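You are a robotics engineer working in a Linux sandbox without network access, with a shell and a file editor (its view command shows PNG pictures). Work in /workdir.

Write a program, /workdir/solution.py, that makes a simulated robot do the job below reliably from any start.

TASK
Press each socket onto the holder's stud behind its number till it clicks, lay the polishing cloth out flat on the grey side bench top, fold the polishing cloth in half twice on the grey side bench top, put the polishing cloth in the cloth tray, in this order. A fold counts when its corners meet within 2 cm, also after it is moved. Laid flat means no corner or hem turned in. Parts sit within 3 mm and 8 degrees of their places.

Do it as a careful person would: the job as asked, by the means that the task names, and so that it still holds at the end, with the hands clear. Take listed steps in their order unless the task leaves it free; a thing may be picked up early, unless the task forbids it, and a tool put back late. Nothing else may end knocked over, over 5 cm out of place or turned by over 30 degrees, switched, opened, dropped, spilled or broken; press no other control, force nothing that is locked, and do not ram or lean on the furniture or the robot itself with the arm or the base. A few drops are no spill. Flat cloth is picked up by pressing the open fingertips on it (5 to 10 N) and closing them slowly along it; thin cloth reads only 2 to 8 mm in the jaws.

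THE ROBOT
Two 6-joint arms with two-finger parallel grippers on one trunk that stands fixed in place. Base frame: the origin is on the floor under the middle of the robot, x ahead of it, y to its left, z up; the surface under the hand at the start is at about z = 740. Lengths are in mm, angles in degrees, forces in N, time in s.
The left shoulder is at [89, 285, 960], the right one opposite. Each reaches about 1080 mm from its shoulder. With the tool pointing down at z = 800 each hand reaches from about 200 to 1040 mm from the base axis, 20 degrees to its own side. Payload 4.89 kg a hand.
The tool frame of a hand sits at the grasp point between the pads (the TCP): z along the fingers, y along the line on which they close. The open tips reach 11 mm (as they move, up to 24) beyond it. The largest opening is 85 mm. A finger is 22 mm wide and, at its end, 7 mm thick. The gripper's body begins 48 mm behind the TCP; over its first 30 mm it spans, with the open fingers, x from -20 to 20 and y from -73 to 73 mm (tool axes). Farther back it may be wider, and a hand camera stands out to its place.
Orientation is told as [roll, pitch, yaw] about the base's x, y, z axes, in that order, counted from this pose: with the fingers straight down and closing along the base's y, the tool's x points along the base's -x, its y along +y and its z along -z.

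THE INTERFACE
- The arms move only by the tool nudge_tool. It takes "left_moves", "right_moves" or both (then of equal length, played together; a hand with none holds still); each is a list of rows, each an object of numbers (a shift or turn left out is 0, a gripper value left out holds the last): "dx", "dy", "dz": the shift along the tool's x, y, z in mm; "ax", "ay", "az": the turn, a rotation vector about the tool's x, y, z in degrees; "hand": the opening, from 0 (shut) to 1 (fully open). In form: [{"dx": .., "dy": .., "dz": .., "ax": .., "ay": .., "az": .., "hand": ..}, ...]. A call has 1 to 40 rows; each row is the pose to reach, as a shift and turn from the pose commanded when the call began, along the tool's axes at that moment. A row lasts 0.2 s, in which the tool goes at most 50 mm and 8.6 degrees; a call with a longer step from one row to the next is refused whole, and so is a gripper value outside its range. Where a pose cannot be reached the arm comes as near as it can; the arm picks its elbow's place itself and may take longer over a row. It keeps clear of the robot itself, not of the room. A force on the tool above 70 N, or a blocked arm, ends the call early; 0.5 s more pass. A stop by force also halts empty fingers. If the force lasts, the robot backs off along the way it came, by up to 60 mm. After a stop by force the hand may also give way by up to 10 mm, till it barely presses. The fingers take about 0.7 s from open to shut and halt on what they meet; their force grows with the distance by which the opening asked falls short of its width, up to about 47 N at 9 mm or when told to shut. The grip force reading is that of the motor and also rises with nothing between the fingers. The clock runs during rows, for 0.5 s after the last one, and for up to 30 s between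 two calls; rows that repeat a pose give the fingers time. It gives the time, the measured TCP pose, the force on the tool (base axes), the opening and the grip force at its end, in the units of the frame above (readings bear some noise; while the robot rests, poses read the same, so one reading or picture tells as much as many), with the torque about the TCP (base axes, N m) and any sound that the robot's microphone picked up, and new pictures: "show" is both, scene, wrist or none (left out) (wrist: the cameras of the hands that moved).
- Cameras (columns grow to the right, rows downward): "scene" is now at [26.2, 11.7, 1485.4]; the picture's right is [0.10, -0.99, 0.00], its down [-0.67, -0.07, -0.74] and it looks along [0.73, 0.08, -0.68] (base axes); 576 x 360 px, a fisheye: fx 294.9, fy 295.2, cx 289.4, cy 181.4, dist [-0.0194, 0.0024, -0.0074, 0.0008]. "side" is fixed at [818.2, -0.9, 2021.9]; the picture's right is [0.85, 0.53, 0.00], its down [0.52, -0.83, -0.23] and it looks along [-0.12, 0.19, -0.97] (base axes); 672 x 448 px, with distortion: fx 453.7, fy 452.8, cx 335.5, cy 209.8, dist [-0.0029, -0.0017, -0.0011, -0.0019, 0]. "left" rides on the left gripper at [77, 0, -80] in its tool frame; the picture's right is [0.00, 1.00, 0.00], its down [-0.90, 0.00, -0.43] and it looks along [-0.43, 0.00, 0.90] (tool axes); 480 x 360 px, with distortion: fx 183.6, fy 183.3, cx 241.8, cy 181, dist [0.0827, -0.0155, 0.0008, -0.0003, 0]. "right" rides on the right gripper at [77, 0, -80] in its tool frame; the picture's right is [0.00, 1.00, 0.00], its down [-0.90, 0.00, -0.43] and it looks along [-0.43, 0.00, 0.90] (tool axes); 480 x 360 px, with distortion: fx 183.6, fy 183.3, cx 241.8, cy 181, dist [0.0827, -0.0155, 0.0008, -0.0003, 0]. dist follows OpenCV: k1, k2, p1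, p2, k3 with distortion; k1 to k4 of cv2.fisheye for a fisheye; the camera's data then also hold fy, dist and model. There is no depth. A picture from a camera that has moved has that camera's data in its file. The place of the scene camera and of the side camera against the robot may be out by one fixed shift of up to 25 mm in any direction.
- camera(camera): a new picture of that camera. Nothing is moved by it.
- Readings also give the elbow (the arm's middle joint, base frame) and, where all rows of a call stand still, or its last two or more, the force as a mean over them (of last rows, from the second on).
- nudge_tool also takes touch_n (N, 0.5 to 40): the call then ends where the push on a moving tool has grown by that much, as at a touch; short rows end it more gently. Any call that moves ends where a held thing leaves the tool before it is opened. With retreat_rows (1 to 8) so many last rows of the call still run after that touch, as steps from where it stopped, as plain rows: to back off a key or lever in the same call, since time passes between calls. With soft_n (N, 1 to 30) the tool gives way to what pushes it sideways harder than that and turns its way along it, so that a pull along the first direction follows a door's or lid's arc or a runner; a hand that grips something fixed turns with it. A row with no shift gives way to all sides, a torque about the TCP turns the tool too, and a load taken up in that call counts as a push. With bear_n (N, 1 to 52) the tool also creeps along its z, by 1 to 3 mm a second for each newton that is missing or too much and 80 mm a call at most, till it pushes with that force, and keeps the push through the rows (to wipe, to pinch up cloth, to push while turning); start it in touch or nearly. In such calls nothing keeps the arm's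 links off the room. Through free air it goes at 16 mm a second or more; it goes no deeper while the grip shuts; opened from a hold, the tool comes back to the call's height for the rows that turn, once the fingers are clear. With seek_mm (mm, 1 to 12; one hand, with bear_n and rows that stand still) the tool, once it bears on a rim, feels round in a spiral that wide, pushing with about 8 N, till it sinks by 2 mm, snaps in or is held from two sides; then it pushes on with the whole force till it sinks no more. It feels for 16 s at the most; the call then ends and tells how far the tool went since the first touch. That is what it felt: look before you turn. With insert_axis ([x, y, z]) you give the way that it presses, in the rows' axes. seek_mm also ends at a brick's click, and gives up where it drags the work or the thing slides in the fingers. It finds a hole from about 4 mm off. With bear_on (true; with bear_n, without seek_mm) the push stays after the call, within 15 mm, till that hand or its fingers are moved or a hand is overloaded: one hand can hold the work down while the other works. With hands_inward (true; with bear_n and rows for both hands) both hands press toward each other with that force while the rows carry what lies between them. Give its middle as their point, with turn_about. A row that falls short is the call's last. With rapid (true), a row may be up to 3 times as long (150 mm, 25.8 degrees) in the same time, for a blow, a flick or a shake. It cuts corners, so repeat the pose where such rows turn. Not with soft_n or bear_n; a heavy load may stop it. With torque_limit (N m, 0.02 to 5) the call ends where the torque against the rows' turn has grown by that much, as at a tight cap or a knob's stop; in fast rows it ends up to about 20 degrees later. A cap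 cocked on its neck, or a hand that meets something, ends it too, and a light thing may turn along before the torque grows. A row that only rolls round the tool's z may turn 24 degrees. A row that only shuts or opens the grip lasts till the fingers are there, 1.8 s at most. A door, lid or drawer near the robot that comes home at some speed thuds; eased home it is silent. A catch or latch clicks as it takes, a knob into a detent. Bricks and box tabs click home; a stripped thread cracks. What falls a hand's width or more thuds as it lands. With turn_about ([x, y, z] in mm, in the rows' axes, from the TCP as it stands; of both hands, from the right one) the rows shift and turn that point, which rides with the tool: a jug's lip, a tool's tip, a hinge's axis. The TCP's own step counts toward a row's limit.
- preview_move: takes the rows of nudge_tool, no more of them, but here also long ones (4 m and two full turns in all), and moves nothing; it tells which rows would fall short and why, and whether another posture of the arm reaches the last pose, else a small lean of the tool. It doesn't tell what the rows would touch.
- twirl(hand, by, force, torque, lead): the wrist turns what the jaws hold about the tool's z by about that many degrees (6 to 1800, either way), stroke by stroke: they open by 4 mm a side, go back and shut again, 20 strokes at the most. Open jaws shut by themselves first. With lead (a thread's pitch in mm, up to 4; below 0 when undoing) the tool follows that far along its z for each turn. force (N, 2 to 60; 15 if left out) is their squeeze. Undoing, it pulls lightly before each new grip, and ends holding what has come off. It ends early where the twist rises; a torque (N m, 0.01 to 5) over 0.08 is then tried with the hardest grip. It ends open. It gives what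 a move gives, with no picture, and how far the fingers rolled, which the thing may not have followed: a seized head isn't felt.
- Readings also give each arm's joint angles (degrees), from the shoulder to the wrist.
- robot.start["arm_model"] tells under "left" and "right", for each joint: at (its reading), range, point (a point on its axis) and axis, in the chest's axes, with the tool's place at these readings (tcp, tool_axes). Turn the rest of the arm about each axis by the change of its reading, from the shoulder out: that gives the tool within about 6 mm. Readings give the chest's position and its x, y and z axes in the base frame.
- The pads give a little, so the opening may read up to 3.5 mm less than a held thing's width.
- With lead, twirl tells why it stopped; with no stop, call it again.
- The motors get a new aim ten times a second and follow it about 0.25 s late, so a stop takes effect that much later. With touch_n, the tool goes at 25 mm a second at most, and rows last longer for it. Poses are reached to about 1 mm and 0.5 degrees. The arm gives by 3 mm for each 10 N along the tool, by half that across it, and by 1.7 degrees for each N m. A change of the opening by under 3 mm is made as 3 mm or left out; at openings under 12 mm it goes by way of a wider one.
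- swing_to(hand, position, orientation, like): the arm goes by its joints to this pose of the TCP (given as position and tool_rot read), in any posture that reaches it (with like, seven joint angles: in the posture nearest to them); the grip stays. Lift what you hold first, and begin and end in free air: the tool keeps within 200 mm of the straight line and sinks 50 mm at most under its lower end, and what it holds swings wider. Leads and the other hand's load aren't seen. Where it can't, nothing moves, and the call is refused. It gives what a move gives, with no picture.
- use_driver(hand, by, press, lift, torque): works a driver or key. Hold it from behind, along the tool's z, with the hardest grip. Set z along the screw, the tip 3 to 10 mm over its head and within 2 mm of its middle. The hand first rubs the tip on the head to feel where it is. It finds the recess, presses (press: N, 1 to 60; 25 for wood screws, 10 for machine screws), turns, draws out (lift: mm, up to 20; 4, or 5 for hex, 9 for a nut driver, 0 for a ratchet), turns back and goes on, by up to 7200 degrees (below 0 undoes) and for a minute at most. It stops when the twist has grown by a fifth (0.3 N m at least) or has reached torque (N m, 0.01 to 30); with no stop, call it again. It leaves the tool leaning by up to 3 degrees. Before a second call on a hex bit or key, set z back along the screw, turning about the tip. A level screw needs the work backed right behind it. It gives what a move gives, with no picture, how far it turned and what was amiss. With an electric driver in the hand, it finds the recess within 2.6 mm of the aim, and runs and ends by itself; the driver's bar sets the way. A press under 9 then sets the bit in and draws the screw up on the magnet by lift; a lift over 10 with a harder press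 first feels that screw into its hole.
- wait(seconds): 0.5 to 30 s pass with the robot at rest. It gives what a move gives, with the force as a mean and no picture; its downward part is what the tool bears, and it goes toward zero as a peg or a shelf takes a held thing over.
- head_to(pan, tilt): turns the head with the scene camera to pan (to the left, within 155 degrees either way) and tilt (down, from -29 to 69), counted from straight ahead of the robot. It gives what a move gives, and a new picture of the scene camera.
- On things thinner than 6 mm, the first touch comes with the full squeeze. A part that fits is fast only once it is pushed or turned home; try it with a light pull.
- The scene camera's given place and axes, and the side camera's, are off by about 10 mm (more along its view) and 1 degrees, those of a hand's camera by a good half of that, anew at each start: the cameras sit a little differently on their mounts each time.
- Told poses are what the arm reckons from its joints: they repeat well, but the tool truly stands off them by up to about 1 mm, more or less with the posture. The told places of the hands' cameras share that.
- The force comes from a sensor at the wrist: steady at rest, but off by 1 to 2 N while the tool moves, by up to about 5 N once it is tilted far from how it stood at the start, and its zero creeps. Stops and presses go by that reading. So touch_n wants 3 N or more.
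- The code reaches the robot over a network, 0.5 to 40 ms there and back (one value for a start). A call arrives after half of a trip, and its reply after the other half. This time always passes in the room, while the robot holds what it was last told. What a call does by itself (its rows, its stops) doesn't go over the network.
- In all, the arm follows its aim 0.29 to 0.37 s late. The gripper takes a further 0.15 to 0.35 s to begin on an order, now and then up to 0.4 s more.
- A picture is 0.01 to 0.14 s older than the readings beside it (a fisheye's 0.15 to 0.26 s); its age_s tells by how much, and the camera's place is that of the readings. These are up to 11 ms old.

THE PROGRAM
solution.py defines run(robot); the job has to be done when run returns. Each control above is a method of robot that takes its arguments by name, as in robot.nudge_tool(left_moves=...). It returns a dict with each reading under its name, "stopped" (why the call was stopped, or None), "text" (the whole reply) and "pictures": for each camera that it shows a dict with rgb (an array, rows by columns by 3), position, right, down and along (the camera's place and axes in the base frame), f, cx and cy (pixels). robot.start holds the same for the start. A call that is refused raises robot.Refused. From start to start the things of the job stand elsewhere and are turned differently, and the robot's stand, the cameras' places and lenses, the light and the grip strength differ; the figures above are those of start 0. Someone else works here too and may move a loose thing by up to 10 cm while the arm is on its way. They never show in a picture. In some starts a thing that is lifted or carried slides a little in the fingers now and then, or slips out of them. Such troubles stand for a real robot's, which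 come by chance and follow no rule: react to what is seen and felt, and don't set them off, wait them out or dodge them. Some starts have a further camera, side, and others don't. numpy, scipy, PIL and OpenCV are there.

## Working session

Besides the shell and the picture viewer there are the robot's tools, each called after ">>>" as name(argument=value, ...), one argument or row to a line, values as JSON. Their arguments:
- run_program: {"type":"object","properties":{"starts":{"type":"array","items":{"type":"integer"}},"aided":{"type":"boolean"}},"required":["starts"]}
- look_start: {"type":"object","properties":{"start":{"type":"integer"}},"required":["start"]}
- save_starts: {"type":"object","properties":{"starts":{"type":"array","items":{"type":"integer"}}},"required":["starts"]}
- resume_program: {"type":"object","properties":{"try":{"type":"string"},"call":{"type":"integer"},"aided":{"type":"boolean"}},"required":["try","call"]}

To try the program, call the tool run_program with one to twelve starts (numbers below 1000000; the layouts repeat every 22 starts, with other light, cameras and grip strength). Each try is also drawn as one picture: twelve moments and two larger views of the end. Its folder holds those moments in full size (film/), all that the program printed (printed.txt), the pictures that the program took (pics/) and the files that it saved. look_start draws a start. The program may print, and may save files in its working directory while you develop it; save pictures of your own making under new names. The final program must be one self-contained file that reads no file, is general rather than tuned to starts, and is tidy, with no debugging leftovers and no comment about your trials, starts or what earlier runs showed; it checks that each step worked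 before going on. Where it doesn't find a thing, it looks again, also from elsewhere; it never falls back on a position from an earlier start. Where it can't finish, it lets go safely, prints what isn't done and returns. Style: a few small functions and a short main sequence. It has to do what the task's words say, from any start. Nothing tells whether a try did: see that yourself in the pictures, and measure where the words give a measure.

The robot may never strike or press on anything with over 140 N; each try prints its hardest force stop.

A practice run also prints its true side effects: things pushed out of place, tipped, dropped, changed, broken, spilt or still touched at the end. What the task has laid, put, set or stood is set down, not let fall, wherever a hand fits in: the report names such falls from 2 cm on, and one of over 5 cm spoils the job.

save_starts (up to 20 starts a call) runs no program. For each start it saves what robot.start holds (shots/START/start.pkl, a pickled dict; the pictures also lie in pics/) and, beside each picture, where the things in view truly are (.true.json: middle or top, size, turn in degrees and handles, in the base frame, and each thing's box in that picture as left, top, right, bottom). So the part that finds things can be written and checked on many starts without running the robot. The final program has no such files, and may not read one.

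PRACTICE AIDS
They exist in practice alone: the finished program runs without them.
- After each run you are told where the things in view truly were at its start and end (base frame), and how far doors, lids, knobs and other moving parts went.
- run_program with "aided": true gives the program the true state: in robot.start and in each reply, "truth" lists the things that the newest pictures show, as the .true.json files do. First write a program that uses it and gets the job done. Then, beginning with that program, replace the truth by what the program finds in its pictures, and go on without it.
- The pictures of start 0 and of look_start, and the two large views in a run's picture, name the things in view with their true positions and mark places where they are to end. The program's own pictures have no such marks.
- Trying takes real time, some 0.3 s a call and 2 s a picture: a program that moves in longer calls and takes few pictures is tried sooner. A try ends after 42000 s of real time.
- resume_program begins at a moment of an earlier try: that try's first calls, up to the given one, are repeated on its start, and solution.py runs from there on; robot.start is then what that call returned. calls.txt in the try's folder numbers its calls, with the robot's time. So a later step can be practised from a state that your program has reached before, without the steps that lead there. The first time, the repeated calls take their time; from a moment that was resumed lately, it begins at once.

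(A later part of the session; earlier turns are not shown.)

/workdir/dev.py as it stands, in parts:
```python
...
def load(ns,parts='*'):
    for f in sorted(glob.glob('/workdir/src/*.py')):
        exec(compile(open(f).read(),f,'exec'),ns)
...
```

```bash
cd /workdir && cat /tmp/t24_*.txt; ls /tmp/ly | wc -l; cat > t25.py <<'E'
import glob,pickle,numpy as np,collections,math
KEYS='band around flanks ends bodyc bodyl ink bodyink ringslope ringdark ringtint text ringink bodytint bodybright ringplain'.split()
W0=np.array([1,-.7,1,1,1,-2,3,-3,0,0,0,0,0,0,0,0.])
wrap=lambda d,p=360:(d+p/2)%p-p/2
D=[pickle.load(open(f,'rb')) for f in sorted(glob.glob('/tmp/ly/*.pkl'))]
D=[d for d in D if len(d[-1])]
vote=collections.defaultdict(float)
key=lambda d,t:(d,t['name'],tuple(np.round(np.array(t['centre'][:2])/8)),round(t['yaw']/20))
for d,n,sp,num,ly,pl,C in D:
    if num in ly:
        t=ly[num]; near=np.linalg.norm(C[:,:2]-t['centre'][:2],axis=1)<8
        if near.any():
            s=C[near,4:]@W0; b=C[near][s.argmax()]; vote[key(d,t)]+=s.max()**4*np.sign(wrap(b[2]-t['yaw']))
R=[]
for d,n,sp,num,ly,pl,C in D:
    lab=np.zeros(len(C),int)  # 0 neg, 1 pos, 2 near but wrong, 3 other lying
    for q,t in ly.items():
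        dist=np.linalg.norm(C[:,:2]-t['centre'][:2],axis=1)
        lab[dist<28]=2 if q==num else 3
    pose=None
    if num in ly:
        t=ly[num]; dist=np.linalg.norm(C[:,:2]-t['centre'][:2],axis=1); pose=key(d,t)
        lab[(dist<8)&(abs(wrap(C[:,2]-t['yaw']-90*np.sign(vote[pose])))<20)]=1
    R.append(dict(d=d[5:],n=n,sp=sp,num=num,C=C,F=C[:,4:],lab=lab,pose=pose,hold=C[:,3]>0))
def report(score,verbose=True):
    for grp,sel in (('grey',lambda r:r['num'] in(11,15)),('colour',lambda r:r['num'] not in(11,15))):
        best=collections.defaultdict(list); neg=[]; wrong=[]; close=[]; other=[]
        for r in filter(sel,R):
            s=score(r); m=lambda k:s[r['lab']==k].max() if (r['lab']==k).any() else 0
            if m(1)>0:
                if r['sp']==0.5: close.append(round(float(m(1)),2))
                else: best[r['pose']].append(m(1))
                if m(2)>m(1): wrong.append((round(float(m(2)),2),r['d'],r['n'],r['C'][r['lab']==2][s[r['lab']==2].argmax(),:3].round().tolist(),r['C'][r['lab']==1][s[r['lab']==1].argmax(),:3].round().tolist()))
            if m(0)>0: i=np.where(r['lab']==0,s,-9).argmax(); neg.append((round(float(m(0)),2),r['d'],r['n'],r['num'],r['C'][i,:2].round().tolist(),bool(r['hold'][i])))
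            other.append(round(float(m(3)),2))
        print(grp,'true best/2nd per pose',[(k[0][5:],k[1].split()[0],np.round(sorted(v)[::-1][:3],2).tolist()) for k,v in best.items()])
        print(' close',sorted(close)); print(' false',sorted(neg)[::-1][:8 if verbose else 3]); print(' wrong',sorted(wrong)[::-1][:5]); print(' other',sorted(other)[::-1][:6])
if __name__=='__main__':
    print(len(R)); report(lambda r:r['F']@W0*np.where(r['hold'],.5,.62))
    for nm,sel in (('grey',lambda r:r['num'] in(11,15)),('col',lambda r:r['num'] not in(11,15))):
        P=np.array([r['F'][r['lab']==1][(r['F'][r['lab']==1]@W0).argmax()] for r in R if sel(r) and (r['lab']==1).any()])
        N=np.vstack([r['F'][(r['lab']==0)&(r['F']@W0*np.where(r['hold'],.5,.62)>0.72)] for r in R if sel(r)])
        print(nm,len(P),len(N))
        for i,k in enumerate(KEYS): print(f'{k:11s}',np.percentile(P[:,i],[10,50,90]).round(2),np.percentile(N[:,i],[10,50,90]).round(2))
E
python t25.py
```

```text
590
590
757
757
grey true best/2nd per pose [('055_start57', 'fifteen', [0.99, 0.95, 0.94]), ('055_start57', 'fifteen', [1.09, 1.06, 1.04]), ('056_start65', 'fifteen', [1.11, 1.01, 0.95]), ('056_start65', 'fifteen', [1.03, 1.01, 0.94]), ('056_start68', 'eleven', [1.08, 1.07, 1.04]), ('056_start69', 'fifteen', [1.16, 1.13, 1.01]), ('056_start69', 'eleven', [0.81, 0.81, 0.77])]
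 close [0.81, 0.87, 0.88, 0.9, 0.95, 0.95]
 false [(1.15, '050_start28', 216, 11, [685.0, 414.0], False), (1.11, '053_start28', 84, 11, [565.0, 196.0], False), (1.05, '050_start38', 303, 11, [555.0, 295.0], False), (1.03, '049_start27', 288, 11, [691.0, 386.0], False), (1.01, '054_start45', 270, 11, [701.0, 296.0], False), (0.99, '053_start28', 309, 11, [704.0, 239.0], True), (0.99, '050_start32', 126, 11, [709.0, 338.0], True), (0.97, '050_start38', 297, 11, [692.0, 354.0], False)]
 wrong [(1.01, '055_start57', 134, [697.0, 304.0, 348.0], [695.0, 304.0, 354.0]), (0.94, '055_start57', 276, [703.0, 303.0, 348.0], [703.0, 303.0, 354.0]), (0.93, '055_start57', 138, [703.0, 303.0, 348.0], [703.0, 303.0, 354.0]), (0.9, '056_start69', 276, [651.0, 220.0, 0.0], [650.0, 216.0, 348.0]), (0.83, '055_start57', 142, [703.0, 296.0, 342.0], [702.0, 297.0, 354.0])]
 other [1.2, 1.16, 1.14, 1.13, 1.13, 1.12]
colour true best/2nd per pose [('049_start27', 'twenty-two', [1.24, 1.19, 1.15]), ('049_start27', 'twenty-two', [1.25, 1.14, 0.91]), ('049_start27', 'twenty-two', [1.2, 1.11, 1.1]), ('049_start39', 'seventeen', [1.57, 1.53, 1.48]), ('049_start39', 'seventeen', [1.42, 1.42, 1.31]), ('049_start39', 'seventeen', [1.45, 1.39, 1.3]), ('049_start39', 'seventeen', [1.38, 1.37, 1.21]), ('050_start23', 'thirteen', [0.26]), ('050_start23', 'thirteen', [1.37, 1.18, 1.16]), ('050_start28', 'seventeen', [0.39]), ('050_start28', 'seventeen', [1.29, 1.29, 1.28]), ('050_start38', 'nineteen', [1.5, 1.5, 1.49]), ('050_start38', 'twenty-two', [1.3, 1.28, 1.27]), ('053_start23', 'thirteen', [1.36, 1.15, 0.99]), ('053_start23', 'thirteen', [0.21]), ('053_start23', 'thirteen', [1.47, 1.3, 1.24]), ('053_start23', 'thirteen', [1.47, 1.23, 1.16]), ('053_start28', 'fourteen', [1.1, 1.09, 1.07]), ('053_start28',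 'fourteen', [1.12, 1.12, 1.11]), ('053_start28', 'fourteen', [1.07, 1.05, 1.05]), ('054_start45', 'thirteen', [0.16]), ('054_start45', 'thirteen', [1.27, 1.17, 1.15]), ('054_start48', 'thirteen', [1.24, 1.18, 0.96]), ('054_start48', 'thirteen', [1.18, 1.17, 1.13]), ('054_start48', 'thirteen', [0.8, 0.77, 0.73]), ('055_start60', 'nineteen', [1.18, 1.15, 1.12])]
 close [0.92, 0.94, 1.02, 1.07, 1.15, 1.16, 1.19, 1.2, 1.21, 1.22, 1.23, 1.23, 1.23, 1.23, 1.25, 1.27, 1.28, 1.32, 1.35, 1.36, 1.4, 1.53]
 false [(1.17, '050_start38', 245, 19, [577.0, 296.0], False), (1.14, '050_start38', 281, 19, [577.0, 295.0], False), (1.14, '050_start38', 263, 19, [576.0, 295.0], False), (1.14, '050_start38', 227, 19, [578.0, 295.0], False), (1.04, '049_start39', 173, 17, [764.0, 461.0], True), (1.04, '049_start39', 171, 17, [776.0, 472.0], True), (1.02, '050_start28', 220, 17, [718.0, 430.0], True), (1.02, '049_start39', 310, 17, [763.0, 460.0], True)]
 wrong [(1.31, '054_start48', 276, [706.0, 337.0, 6.0], [704.0, 341.0, 30.0]), (1.31, '050_start38', 273, [660.0, 460.0, 336.0], [659.0, 458.0, 330.0]), (1.29, '050_start38', 255, [659.0, 459.0, 336.0], [654.0, 449.0, 336.0]), (1.29, '050_start38', 237, [659.0, 460.0, 336.0], [657.0, 459.0, 324.0]), (1.28, '054_start48', 46, [699.0, 335.0, 6.0], [699.0, 336.0, 30.0])]
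 other [0.88, 0.87, 0.87, 0.86, 0.85, 0.85]
grey 85 3141
band        [0.99 1.   1.  ] [0.93 0.99 1.  ]
around      [0.98 0.99 1.  ] [0.79 0.98 1.  ]
flanks      [0.08 0.17 0.32] [0.05 0.3  0.62]
ends        [0.2  0.4  0.64] [0.08 0.3  0.56]
bodyc       [0.25 0.4  0.53] [0.12 0.39 0.66]
bodyl       [0.05 0.1  0.21] [0.05 0.1  0.19]
ink         [0.07 0.1  0.1 ] [0.  0.1 0.1]
bodyink     [-0.    0.    0.01] [-0.    0.    0.03]
ringslope   [0.11 0.24 0.35] [0.25 0.32 0.46]
ringdark    [-0.    0.02  0.37] [0.05 0.33 0.53]
ringtint    [0.   0.01 0.02] [0.01 0.02 0.07]
text        [0.32 0.43 0.5 ] [0.08 0.19 0.34]
ringink     [-0.    0.01  0.05] [0.   0.02 0.06]
bodytint    [0.02 0.02 0.03] [0.01 0.02 0.09]
bodybright  [1.   1.33 1.54] [0.61 0.76 1.17]
ringplain   [0.42 0.71 0.93] [0.19 0.41 0.62]
col 221 1286
band        [0.73 0.95 0.98] [0.07 0.73 0.94]
around      [0.02 0.14 0.42] [0.07 0.23 0.48]
flanks      [0.08 0.23 0.35] [0.13 0.4  0.8 ]
ends        [0.25 0.36 0.52] [0.07 0.42 0.63]
bodyc       [0.24 0.39 0.54] [0.06 0.26 0.63]
bodyl       [0.04 0.08 0.24] [0.04 0.09 0.2 ]
ink         [0.  0.1 0.1] [0.  0.1 0.1]
bodyink     [-0.  0.  0.] [-0.    0.    0.04]
ringslope   [0.11 0.2  0.35] [0.23 0.3  0.4 ]
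ringdark    [-0.    0.01  0.26] [0.01 0.05 0.34]
ringtint    [0.01 0.01 0.02] [0.01 0.04 0.07]
text        [0.26 0.37 0.51] [0.12 0.38 0.51]
ringink     [-0.    0.    0.04] [0.   0.03 0.06]
bodytint    [0.02 0.02 0.03] [0.01 0.02 0.07]
bodybright  [1.02 1.39 1.58] [0.59 0.71 0.9 ]
ringplain   [0.45 0.74 0.93] [0.33 0.62 0.73]
```

```bash
cd /workdir && sed -i 's/lab\[(dist<8)&(abs(wrap(C\[:,2\]-t\[.yaw.\]-90\*np.sign(vote\[pose\])))<20)\]=1/lab[(dist<9)\&(abs(wrap(C[:,2]-t["yaw"]-90*np.sign(vote[pose])))<35)]=1/' t25.py && cat > t26.py <<'E'
from t25 import *
from scipy import optimize
def fitw(keys,cap=1.2,w=None):
    ix=[KEYS.index(k) for k in keys]
    def X(r):
        F=r['F'].copy(); F[:,14]=np.minimum(F[:,14],cap); return np.column_stack([F[:,ix],r['hold']])
    if w is None:
        P=np.array([X(r)[r['lab']==1][(r['F'][r['lab']==1]@W0).argmax()] for r in R if (r['lab']==1).any() and (r['F'][r['lab']==1]@W0).max()>1.15])
        N=np.vstack([X(r)[(r['lab']==0)|(r['lab']==2)&False] for r in R])
        def loss(x): return 3*np.logaddexp(0,-(P@x[1:]+x[0])).sum()+np.logaddexp(0,N@x[1:]+x[0]).sum()+0.02*(x[1:]**2).sum()
        x=optimize.minimize(loss,np.zeros(len(ix)+2),method='L-BFGS-B').x; w=x[1:]/-x[0]
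    print('\n',dict(zip(keys+['hold'],np.round(w,2).tolist())))
    report(lambda r:X(r)@w)
if __name__=='__main__':
    fitw(KEYS)
    fitw('band around flanks ends bodyc bodyl bodyink text bodybright ringplain'.split())
E
python t26.py | cut -c1-1500
```

```text
 {'band': 0.44, 'around': -0.32, 'flanks': 0.29, 'ends': 0.3, 'bodyc': 0.33, 'bodyl': -0.31, 'ink': 0.13, 'bodyink': 0.05, 'ringslope': 0.04, 'ringdark': -0.02, 'ringtint': -0.24, 'text': 0.35, 'ringink': 0.08, 'bodytint': -0.19, 'bodybright': 0.28, 'ringplain': 0.2, 'hold': -0.41}
grey true best/2nd per pose [('055_start57', 'fifteen', [1.13, 1.1, 1.09]), ('055_start57', 'fifteen', [1.23, 1.21, 1.17]), ('056_start65', 'fifteen', [1.2, 1.16, 1.12]), ('056_start65', 'fifteen', [1.12, 1.12, 1.09]), ('056_start68', 'eleven', [1.15, 1.14, 1.12]), ('056_start69', 'fifteen', [1.21, 1.19, 1.14]), ('056_start69', 'eleven', [1.06, 1.05, 1.04])]
 close [1.03, 1.11, 1.11, 1.11, 1.13, 1.13]
 false [(1.02, '054_start45', 270, 11, [703.0, 296.0], False), (1.0, '056_start69', 324, 11, [711.0, 27.0], False), (1.0, '049_start27', 288, 11, [688.0, 387.0], False), (0.98, '056_start69', 266, 11, [623.0, 201.0], False), (0.98, '050_start38', 303, 11, [555.0, 295.0], False), (0.98, '050_start38', 273, 11, [644.0, 302.0], False), (0.98, '050_start38', 237, 11, [694.0, 443.0], False), (0.97, '056_start69', 326, 15, [625.0, 199.0], False)]
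 wrong [(1.11, '055_start57', 343, [657.0, 310.0, 198.0], [658.0, 301.0, 228.0]), (1.08, '055_start57', 140, [712.0, 299.0, 348.0], [710.0, 298.0, 12.0]), (1.06, '056_start69', 266, [641.0, 208.0, 42.0], [655.0, 213.0, 348.0]), (1.04, '056_start69', 326, [641.0, 207.0, 48.0], [655.0, 213.0, 348.0]), (1.03, '056_start69', 258, [647.0, 423.0, 198.0], [648.0, 417.0, 72.0])]
 other [1.26, 1.2, 1.2, 1.19, 1.19, 1.17]
colour true best/2nd per pose [('049_start27', 'twenty-two', [1.38, 1.35, 1.31]), ('049_start27', 'twenty-two', [1.35, 1.29, 1.21]), ('049_start27', 'twenty-two', [1.3, 1.28, 1.26]), ('049_start39', 'seventeen', [1.45, 1.43, 1.31]), ('049_start39', 'seventeen', [1.45, 1.42, 1.39]), ('049_start39', 'seventeen', [1.42, 1.4, 1.36]), ('049_start39', 'seventeen', [1.41, 1.36, 1.33]), ('050_start23', 'thirteen', [0.96, 0.96, 0.6]), ('050_start23', 'thirteen', [1.35, 1.35, 1.32]), ('050_start28', 'seventeen', [1.04, 1.02, 0.87]), ('050_start28', 'seventeen', [1.4, 1.4, 1.35]), ('050_start38', 'nineteen', [1.41, 1.41, 1.41]), ('050_start38', 'twenty-two', [1.37, 1.37, 1.36]), ('053_start23', 'thirteen', [1.38, 1.34, 1.14]), ('053_start23', 'thirteen', [1.05, 0.96, 0.59]), ('053_start23', 'thirteen', [1.43, 1.41, 1.29]), ('053_start23', 'thirteen', [1.37, 1.34, 1.33]), ('053_start28', 'fourteen', [1.27, 1.26, 1.26]), ('053_start28', 'fourteen', [1.31, 1.31, 1.28]), ('053_start28', 'fourteen', [1.27, 1.27, 1.27]), ('054_start45', 'thirteen', [1.0]), ('054_start45', 'thirteen', [1.33, 1.32, 1.32]), ('054_start48', 'thirteen', [1.4, 1.31, 1.27]), ('054_start48', 'thirteen', [1.39, 1.35, 1.35]), ('054_start48', 'thirteen', [1.3, 1.26, 1.25]), ('055_start60', 'nineteen', [0.94]), ('055_start60', 'nineteen', [1.27, 1.25, 1.22])]
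 close [1.0, 1.19, 1.26, 1.27, 1.31, 1.31, 1.32, 1.34, 1.34, 1.34, 1.35, 1.35, 1.36, 1.36, 1.37, 1.37, 1.37, 1.38, 1.38, 1.38, 1.4, 1.41, 1.43]
 false [(0.98, '050_start28', 220, 17, [718.0, 430.0], True), (0.96, '050_start38', 59, 19, [552.0, 475.0], False), (0.95, '050_start38', 295, 22, [657.0, 480.0], False), (0.94, '050_start38', 317, 22, [656.0, 480.0], False), (0.94, '050_start38', 263, 19, [576.0, 295.0], False), (0.94, '050_start38', 245, 19, [579.0, 296.0], False), (0.93, '054_start45', 26, 13, [708.0, 297.0], False), (0.93, '050_start38', 281, 19, [577.0, 295.0], False)]
 wrong [(1.39, '054_start48', 276, [706.0, 337.0, 6.0], [706.0, 338.0, 18.0]), (1.39, '050_start23', 24, [747.0, 383.0, 108.0], [742.0, 377.0, 168.0]), (1.38, '054_start48', 46, [699.0, 336.0, 6.0], [698.0, 337.0, 18.0]), (1.38, '053_start23', 24, [746.0, 383.0, 108.0], [742.0, 377.0, 168.0]), (1.37, '054_start48', 50, [705.0, 337.0, 6.0], [706.0, 338.0, 18.0])]
 other [0.98, 0.98, 0.98, 0.97, 0.97, 0.96]

 {'band': 0.42, 'around': -0.29, 'flanks': 0.3, 'ends': 0.31, 'bodyc': 0.34, 'bodyl': -0.34, 'bodyink': 0.03, 'text': 0.36, 'bodybright': 0.27, 'ringplain': 0.21, 'hold': -0.43}
grey true best/2nd per pose [('055_start57', 'fifteen', [1.13, 1.1, 1.09]), ('055_start57', 'fifteen', [1.24, 1.21, 1.18]), ('056_start65', 'fifteen', [1.2, 1.17, 1.12]), ('056_start65', 'fifteen', [1.13, 1.12, 1.09]), ('056_start68', 'eleven', [1.15, 1.14, 1.12]), ('056_start69', 'fifteen', [1.21, 1.19, 1.14]), ('056_start69', 'eleven', [1.06, 1.05, 1.04])]
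 close [1.03, 1.11, 1.12, 1.12, 1.12, 1.13]
 false [(1.03, '056_start69', 324, 11, [711.0, 27.0], False), (1.02, '054_start45', 270, 11, [703.0, 296.0], False), (1.0, '056_start69', 324, 15, [710.0, 27.0], False), (1.0, '049_start27', 288, 11, [688.0, 387.0], False), (0.99, '053_start28', 96, 11, [676.0, 8.0], False), (0.98, '056_start69', 326, 11, [710.0, 35.0], False), (0.98, '056_start69', 274, 15, [533.0, 526.0], False), (0.98, '056_start69', 264, 11, [711.0, 30.0], False)]
 wrong [(1.09, '055_start57', 343, [657.0, 310.0, 198.0], [658.0, 301.0, 228.0]), (1.07, '055_start57', 140, [712.0, 299.0, 348.0], [710.0, 298.0, 12.0]), (1.04, '056_start69', 266, [641.0, 208.0, 42.0], [655.0, 213.0, 348.0]), (1.03, '056_start69', 326, [640.0, 207.0, 54.0], [655.0, 213.0, 348.0]), (1.01, '056_start69', 258, [647.0, 423.0, 198.0], [648.0, 417.0, 72.0])]
 other [1.26, 1.2, 1.2, 1.2, 1.19, 1.18]
colour true best/2nd per pose [('049_start27', 'twenty-two', [1.35, 1.33, 1.28]), ('049_start27', 'twenty-two', [1.32, 1.27, 1.18]), ('049_start27', 'twenty-two', [1.27, 1.25, 1.23]), ('049_start39', 'seventeen', [1.43, 1.39, 1.29]), ('049_start39', 'seventeen', [1.42, 1.39, 1.37]), ('049_start39', 'seventeen', [1.4, 1.38, 1.33]), ('049_start39', 'seventeen', [1.39, 1.33, 1.31]), ('050_start23', 'thirteen', [0.96, 0.93, 0.58]), ('050_start23', 'thirteen', [1.33, 1.32, 1.3]), ('050_start28', 'seventeen', [1.01, 1.0, 0.86]), ('050_start28', 'seventeen', [1.39, 1.38, 1.33]), ('050_start38', 'nineteen', [1.4, 1.39, 1.39]), ('050_start38', 'twenty-two', [1.35, 1.35, 1.34]), ('053_start23', 'thirteen', [1.35, 1.32, 1.11]), ('053_start23', 'thirteen', [1.03, 0.93, 0.58]), ('053_start23', 'thirteen', [1.41, 1.39, 1.27]), ('053_start23', 'thirteen', [1.34, 1.31, 1.31]), ('053_start28', 'fourteen', [1.25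, 1.25, 1.25]), ('053_start28', 'fourteen', [1.3, 1.29, 1.27]), ('053_start28', 'fourteen', [1.26, 1.26, 1.25]), ('054_start45', 'thirteen', [0.99]), ('054_start45', 'thirteen', [1.31, 1.29, 1.29]), ('054_start48', 'thirteen', [1.39, 1.28, 1.25]), ('054_start48', 'thirteen', [1.37, 1.34, 1.33]), ('054_start48', 'thirteen', [1.28, 1.24, 1.23]), ('055_start60', 'nineteen', [0.91]), ('055_start60', 'nineteen', [1.25, 1.23, 1.21])]
 close [0.97, 1.17, 1.25, 1.25, 1.28, 1.29, 1.29, 1.31, 1.31, 1.31, 1.32, 1.32, 1.33, 1.34, 1.34, 1.35, 1.35, 1.35, 1.35, 1.36, 1.37, 1.39, 1.4]
 false [(0.99, '050_start28', 220, 17, [718.0, 430.0], True), (0.95, '050_start38', 59, 19, [552.0, 475.0], False), (0.94, '050_start38', 263, 19, [576.0, 295.0], False), (0.94, '050_start38', 245, 19, [579.0, 296.0], False), (0.93, '050_start38', 281, 19, [577.0, 295.0], False), (0.93, '050_start38', 227, 19, [578.0, 295.0], False), (0.93, '049_start39', 173, 17, [764.0, 479.0], True), (0.92, '054_start45', 26, 13, [708.0, 297.0], False)]
 wrong [(1.36, '054_start48', 276, [706.0, 337.0, 6.0], [706.0, 338.0, 18.0]), (1.36, '054_start48', 50, [705.0, 337.0, 6.0], [706.0, 338.0, 18.0]), (1.36, '054_start48', 46, [699.0, 336.0, 6.0], [698.0, 337.0, 18.0]), (1.36, '050_start23', 24, [747.0, 383.0, 108.0], [742.0, 377.0, 168.0]), (1.35, '053_start23', 24, [746.0, 383.0, 108.0], [742.0, 377.0, 168.0])]
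 other [0.97, 0.96, 0.96, 0.96, 0.96, 0.95]
```

```bash
cd /workdir && cat > t27.py <<'E'
from t25 import *
print('true on holder',[(r['d'],r['n']) for r in R if ((r['lab']==1)&r['hold']).any()][:20])
for a,t,b,p,cap,h in ((0.35,0.35,0.25,0.2,1.2,0.85),(0.4,0.4,0.2,0.2,1.2,0.85),(0.33,0.33,0.33,0.17,1.1,0.85)):
    print('\n',a,t,b,p,cap,h)
    report(lambda r:(a*r['F']@W0+t*r['F'][:,11]+b*np.minimum(r['F'][:,14],cap)+p*r['F'][:,15])*np.where(r['hold'],h,1))
E
python t27.py | cut -c1-1300
```

```text
true on holder []

 0.35 0.35 0.25 0.2 1.2 0.85
grey true best/2nd per pose [('055_start57', 'fifteen', [1.15, 1.15, 1.14]), ('055_start57', 'fifteen', [1.28, 1.26, 1.23]), ('056_start65', 'fifteen', [1.27, 1.23, 1.17]), ('056_start65', 'fifteen', [1.19, 1.16, 1.14]), ('056_start68', 'eleven', [1.19, 1.18, 1.16]), ('056_start69', 'fifteen', [1.28, 1.25, 1.19]), ('056_start69', 'eleven', [1.07, 1.07, 1.05])]
 close [1.04, 1.12, 1.15, 1.17, 1.18, 1.18]
 false [(1.08, '054_start45', 270, 11, [703.0, 296.0], False), (1.05, '050_start38', 303, 11, [555.0, 295.0], False), (1.04, '049_start27', 288, 11, [688.0, 387.0], False), (1.03, '054_start45', 294, 11, [702.0, 295.0], False), (1.02, '056_start69', 324, 11, [711.0, 27.0], False), (1.0, '055_start57', 318, 15, [716.0, 58.0], False), (1.0, '055_start57', 318, 11, [716.0, 58.0], False), (1.0, '050_start38', 237, 11, [694.0, 443.0], False)]
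 wrong [(1.13, '055_start57', 140, [712.0, 299.0, 348.0], [710.0, 298.0, 12.0]), (0.96, '055_start57', 343, [662.0, 298.0, 210.0], [658.0, 300.0, 252.0]), (0.95, '056_start69', 258, [647.0, 417.0, 96.0], [648.0, 417.0, 72.0]), (0.93, '056_start65', 270, [615.0, 234.0, 270.0], [626.0, 238.0, 324.0]), (0.92, '056_start68', 258, [594.0, 508.0, 258.0], [598.0, 534.0, 66.0])]
 other [1.31, 1.27, 1.26, 1.24, 1.23, 1.23]
colour true best/2nd per pose [('049_start27', 'twenty-two', [1.37, 1.33, 1.29]), ('049_start27', 'twenty-two', [1.34, 1.28, 1.19]), ('049_start27', 'twenty-two', [1.29, 1.26, 1.24]), ('049_start39', 'seventeen', [1.4, 1.36, 1.34]), ('049_start39', 'seventeen', [1.4, 1.38, 1.32]), ('049_start39', 'seventeen', [1.39, 1.39, 1.29]), ('049_start39', 'seventeen', [1.38, 1.36, 1.26]), ('050_start23', 'thirteen', [0.87, 0.83, 0.56]), ('050_start23', 'thirteen', [1.31, 1.28, 1.27]), ('050_start28', 'seventeen', [0.85, 0.84, 0.66]), ('050_start28', 'seventeen', [1.31, 1.3, 1.27]), ('050_start38', 'nineteen', [1.45, 1.44, 1.44]), ('050_start38', 'twenty-two', [1.38, 1.37, 1.36]), ('053_start23', 'thirteen', [1.36, 1.26, 1.13]), ('053_start23', 'thirteen', [0.85, 0.8, 0.55]), ('053_start23', 'thirteen', [1.41, 1.35, 1.26]), ('053_start23', 'thirteen', [1.37, 1.3, 1.27]), ('053_start28', 'fourteen', [1.16, 1.15, 1.15]), ('053_start28', 'fourteen', [1.2, 1.2, 1.18]), ('053_start28', 'fourteen', [1.16, 1.15, 1.15]), ('054_start45', 'thirteen', [0.83]), ('054_start45', 'thirteen', [1.3, 1.26, 1.25]), ('054_start48', 'thirteen', [1.3, 1.19, 1.17]), ('054_start48', 'thirteen', [1.29, 1.27, 1.26]), ('054_start48', 'thirteen', [1.16, 1.12, 1.12]), ('055_start60', 'nineteen', [0.8]), ('055_start60',
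 close [0.88, 1.09, 1.17, 1.2, 1.26, 1.27, 1.28, 1.3, 1.3, 1.31, 1.31, 1.32, 1.32, 1.33, 1.33, 1.35, 1.35, 1.35, 1.37, 1.37, 1.39, 1.41, 1.42]
 false [(1.1, '050_start28', 220, 17, [718.0, 430.0], True), (1.05, '050_start38', 245, 19, [575.0, 296.0], False), (1.04, '050_start28', 240, 17, [719.0, 431.0], True), (1.03, '050_start38', 281, 19, [577.0, 295.0], False), (1.03, '050_start28', 262, 17, [717.0, 432.0], True), (1.03, '049_start39', 310, 17, [764.0, 478.0], True), (1.03, '049_start39', 173, 17, [764.0, 479.0], True), (1.02, '050_start28', 244, 17, [718.0, 429.0], True)]
 wrong [(1.36, '054_start48', 276, [706.0, 337.0, 6.0], [706.0, 338.0, 18.0]), (1.36, '050_start38', 273, [660.0, 460.0, 336.0], [659.0, 458.0, 330.0]), (1.36, '050_start38', 255, [659.0, 459.0, 336.0], [659.0, 458.0, 330.0]), (1.36, '050_start38', 237, [659.0, 460.0, 336.0], [659.0, 459.0, 330.0]), (1.32, '050_start23', 24, [747.0, 383.0, 108.0], [742.0, 377.0, 168.0])]
 other [1.07, 1.05, 1.05, 1.05, 1.05, 1.05]

 0.4 0.4 0.2 0.2 1.2 0.85
grey true best/2nd per pose [('055_start57', 'fifteen', [1.2, 1.19, 1.18]), ('055_start57', 'fifteen', [1.34, 1.31, 1.28]), ('056_start65', 'fifteen', [1.32, 1.28, 1.21]), ('056_start65', 'fifteen', [1.23, 1.21, 1.17]), ('056_start68', 'eleven', [1.24, 1.23, 1.2]), ('056_start69', 'fifteen', [1.34, 1.31, 1.24]), ('056_start69', 'eleven', [1.1, 1.09, 1.07])]
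 close [1.07, 1.15, 1.19, 1.2, 1.22, 1.22]
 false [(1.13, '054_start45', 270, 11, [703.0, 296.0], False), (1.1, '050_start38', 303, 11, [555.0, 295.0], False), (1.07, '054_start45', 294, 11, [702.0, 295.0], False), (1.07, '049_start27', 288, 11, [688.0, 387.0], False), (1.05, '050_start28', 216, 11, [685.0, 415.0], False), (1.04, '056_start69', 324, 11, [711.0, 27.0], False), (1.04, '053_start28', 84, 11, [557.0, 196.0], False), (1.04, '050_start38', 237, 11, [694.0, 443.0], False)]
 wrong [(1.18, '055_start57', 140, [712.0, 299.0, 348.0], [710.0, 298.0, 12.0]), (0.98, '055_start57', 343, [662.0, 298.0, 210.0], [658.0, 300.0, 252.0]), (0.96, '056_start69', 258, [647.0, 417.0, 96.0], [648.0, 417.0, 72.0]), (0.96, '056_start65', 270, [615.0, 234.0, 270.0], [626.0, 238.0, 324.0]), (0.95, '056_start68', 258, [594.0, 508.0, 258.0], [598.0, 534.0, 66.0])]
 other [1.36, 1.33, 1.32, 1.29, 1.28, 1.27]
colour true best/2nd per pose [('049_start27', 'twenty-two', [1.44, 1.39, 1.35]), ('049_start27', 'twenty-two', [1.41, 1.33, 1.23]), ('049_start27', 'twenty-two', [1.35, 1.31, 1.29]), ('049_start39', 'seventeen', [1.48, 1.44, 1.43]), ('049_start39', 'seventeen', [1.47, 1.45, 1.38]), ('049_start39', 'seventeen', [1.46, 1.45, 1.34]), ('049_start39', 'seventeen', [1.45, 1.43, 1.31]), ('050_start23', 'thirteen', [0.87, 0.83, 0.6]), ('050_start23', 'thirteen', [1.39, 1.33, 1.33]), ('050_start28', 'seventeen', [0.85, 0.84, 0.67]), ('050_start28', 'seventeen', [1.36, 1.36, 1.32]), ('050_start38', 'nineteen', [1.52, 1.52, 1.52]), ('050_start38', 'twenty-two', [1.45, 1.44, 1.43]), ('053_start23', 'thirteen', [1.43, 1.31, 1.17]), ('053_start23', 'thirteen', [0.85, 0.8, 0.59]), ('053_start23', 'thirteen', [1.49, 1.41, 1.31]), ('053_start23', 'thirteen', [1.46, 1.36, 1.32]), ('053_start28', 'fourteen',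 [1.21, 1.19, 1.19]), ('053_start28', 'fourteen', [1.25, 1.24, 1.21]), ('053_start28', 'fourteen', [1.2, 1.19, 1.19]), ('054_start45', 'thirteen', [0.83]), ('054_start45', 'thirteen', [1.37, 1.31, 1.3]), ('054_start48', 'thirteen', [1.36, 1.25, 1.21]), ('054_start48', 'thirteen', [1.35, 1.32, 1.32]), ('054_start48', 'thirteen', [1.21, 1.15, 1.15]), ('055_start60', 'nineteen', [0.81]), ('055_sta
 close [0.89, 1.12, 1.2, 1.24, 1.31, 1.32, 1.34, 1.36, 1.36, 1.37, 1.37, 1.37, 1.38, 1.39, 1.39, 1.42, 1.42, 1.42, 1.43, 1.43, 1.46, 1.48, 1.5]
 false [(1.15, '050_start28', 220, 17, [718.0, 430.0], True), (1.12, '050_start38', 245, 19, [575.0, 296.0], False), (1.1, '050_start38', 281, 19, [577.0, 295.0], False), (1.09, '050_start28', 240, 17, [719.0, 431.0], True), (1.08, '050_start38', 263, 19, [576.0, 295.0], False), (1.08, '050_start38', 227, 19, [578.0, 295.0], False), (1.07, '050_start28', 262, 17, [717.0, 432.0], True), (1.07, '049_start39', 310, 17, [764.0, 478.0], True)]
 wrong [(1.43, '054_start48', 276, [706.0, 337.0, 6.0], [706.0, 338.0, 18.0]), (1.43, '050_start38', 273, [660.0, 460.0, 336.0], [659.0, 458.0, 330.0]), (1.43, '050_start38', 255, [659.0, 459.0, 336.0], [659.0, 458.0, 330.0]), (1.43, '050_start38', 237, [659.0, 460.0, 336.0], [659.0, 459.0, 330.0]), (1.39, '050_start23', 24, [747.0, 383.0, 108.0], [742.0, 377.0, 168.0])]
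 other [1.1, 1.08, 1.08, 1.08, 1.07, 1.07]

 0.33 0.33 0.33 0.17 1.1 0.85
grey true best/2nd per pose [('055_start57', 'fifteen', [1.16, 1.15, 1.14]), ('055_start57', 'fifteen', [1.27, 1.25, 1.22]), ('056_start65', 'fifteen', [1.26, 1.22, 1.17]), ('056_start65', 'fifteen', [1.18, 1.17, 1.14]), ('056_start68', 'eleven', [1.19, 1.18, 1.16]), ('056_start69', 'fifteen', [1.28, 1.26, 1.19]), ('056_start69', 'eleven', [1.07, 1.07, 1.05])]
 close [1.05, 1.12, 1.15, 1.16, 1.17, 1.17]
 false [(1.1, '054_start45', 270, 11, [703.0, 296.0], False), (1.06, '054_start45', 294, 11, [702.0, 295.0], False), (1.06, '050_start38', 303, 11, [555.0, 295.0], False), (1.05, '049_start27', 288, 11, [688.0, 387.0], False), (1.04, '050_start38', 237, 11, [694.0, 443.0], False), (1.03, '056_start69', 324, 11, [711.0, 27.0], False), (1.02, '050_start38', 255, 11, [694.0, 443.0], False), (1.01, '056_start69', 264, 11, [711.0, 30.0], False)]
 wrong [(1.14, '055_start57', 140, [712.0, 299.0, 348.0], [710.0, 298.0, 12.0]), (0.97, '055_start57', 343, [662.0, 298.0, 210.0], [658.0, 300.0, 252.0]), (0.96, '056_start69', 258, [647.0, 417.0, 96.0], [648.0, 417.0, 72.0]), (0.96, '056_start65', 270, [615.0, 234.0, 270.0], [626.0, 238.0, 324.0]), (0.94, '056_start68', 258, [594.0, 508.0, 258.0], [598.0, 534.0, 66.0])]
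 other [1.3, 1.27, 1.26, 1.23, 1.22, 1.22]
colour true best/2nd per pose [('049_start27', 'twenty-two', [1.35, 1.32, 1.28]), ('049_start27', 'twenty-two', [1.33, 1.27, 1.19]), ('049_start27', 'twenty-two', [1.28, 1.25, 1.23]), ('049_start39', 'seventeen', [1.39, 1.36, 1.35]), ('049_start39', 'seventeen', [1.39, 1.37, 1.31]), ('049_start39', 'seventeen', [1.37, 1.37, 1.28]), ('049_start39', 'seventeen', [1.36, 1.35, 1.25]), ('050_start23', 'thirteen', [0.89, 0.85, 0.56]), ('050_start23', 'thirteen', [1.32, 1.27, 1.27]), ('050_start28', 'seventeen', [0.87, 0.86, 0.69]), ('050_start28', 'seventeen', [1.3, 1.29, 1.26]), ('050_start38', 'nineteen', [1.43, 1.43, 1.43]), ('050_start38', 'twenty-two', [1.36, 1.35, 1.35]), ('053_start23', 'thirteen', [1.35, 1.25, 1.14]), ('053_start23', 'thirteen', [0.88, 0.84, 0.55]), ('053_start23', 'thirteen', [1.4, 1.33, 1.25]), ('053_start23', 'thirteen', [1.38, 1.29, 1.26]), ('053_start28', 'fourteen', [1.17, 1.15, 1.15]), ('053_start28', 'fourteen', [1.2, 1.19, 1.17]), ('053_start28', 'fourteen', [1.16, 1.16, 1.15]), ('054_start45', 'thirteen', [0.85]), ('054_start45', 'thirteen', [1.3, 1.25, 1.24]), ('054_start48', 'thirteen', [1.29, 1.2, 1.17]), ('054_start48', 'thirteen', [1.28, 1.26, 1.25]), ('054_start48', 'thirteen', [1.17, 1.12, 1.12]), ('055_start60', 'nineteen', [0.85]), ('055_star
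 close [0.91, 1.09, 1.16, 1.19, 1.25, 1.26, 1.27, 1.29, 1.29, 1.3, 1.3, 1.3, 1.31, 1.32, 1.32, 1.34, 1.34, 1.34, 1.35, 1.35, 1.38, 1.39, 1.41]
 false [(1.09, '050_start28', 220, 17, [718.0, 430.0], True), (1.04, '050_start38', 245, 19, [575.0, 296.0], False), (1.04, '050_start28', 240, 17, [719.0, 431.0], True), (1.03, '050_start28', 262, 17, [717.0, 432.0], True), (1.03, '049_start39', 310, 17, [764.0, 478.0], True), (1.02, '054_start45', 270, 13, [703.0, 296.0], False), (1.02, '054_start45', 26, 13, [708.0, 297.0], False), (1.02, '050_start38', 281, 19, [577.0, 295.0], False)]
 wrong [(1.35, '054_start48', 276, [706.0, 337.0, 6.0], [706.0, 338.0, 18.0]), (1.35, '050_start38', 273, [660.0, 460.0, 336.0], [659.0, 458.0, 330.0]), (1.35, '050_start38', 255, [659.0, 459.0, 336.0], [659.0, 458.0, 330.0]), (1.35, '050_start38', 237, [659.0, 460.0, 336.0], [659.0, 459.0, 330.0]), (1.31, '050_start23', 24, [747.0, 383.0, 108.0], [742.0, 377.0, 168.0])]
 other [1.08, 1.06, 1.06, 1.06, 1.05, 1.05]
```

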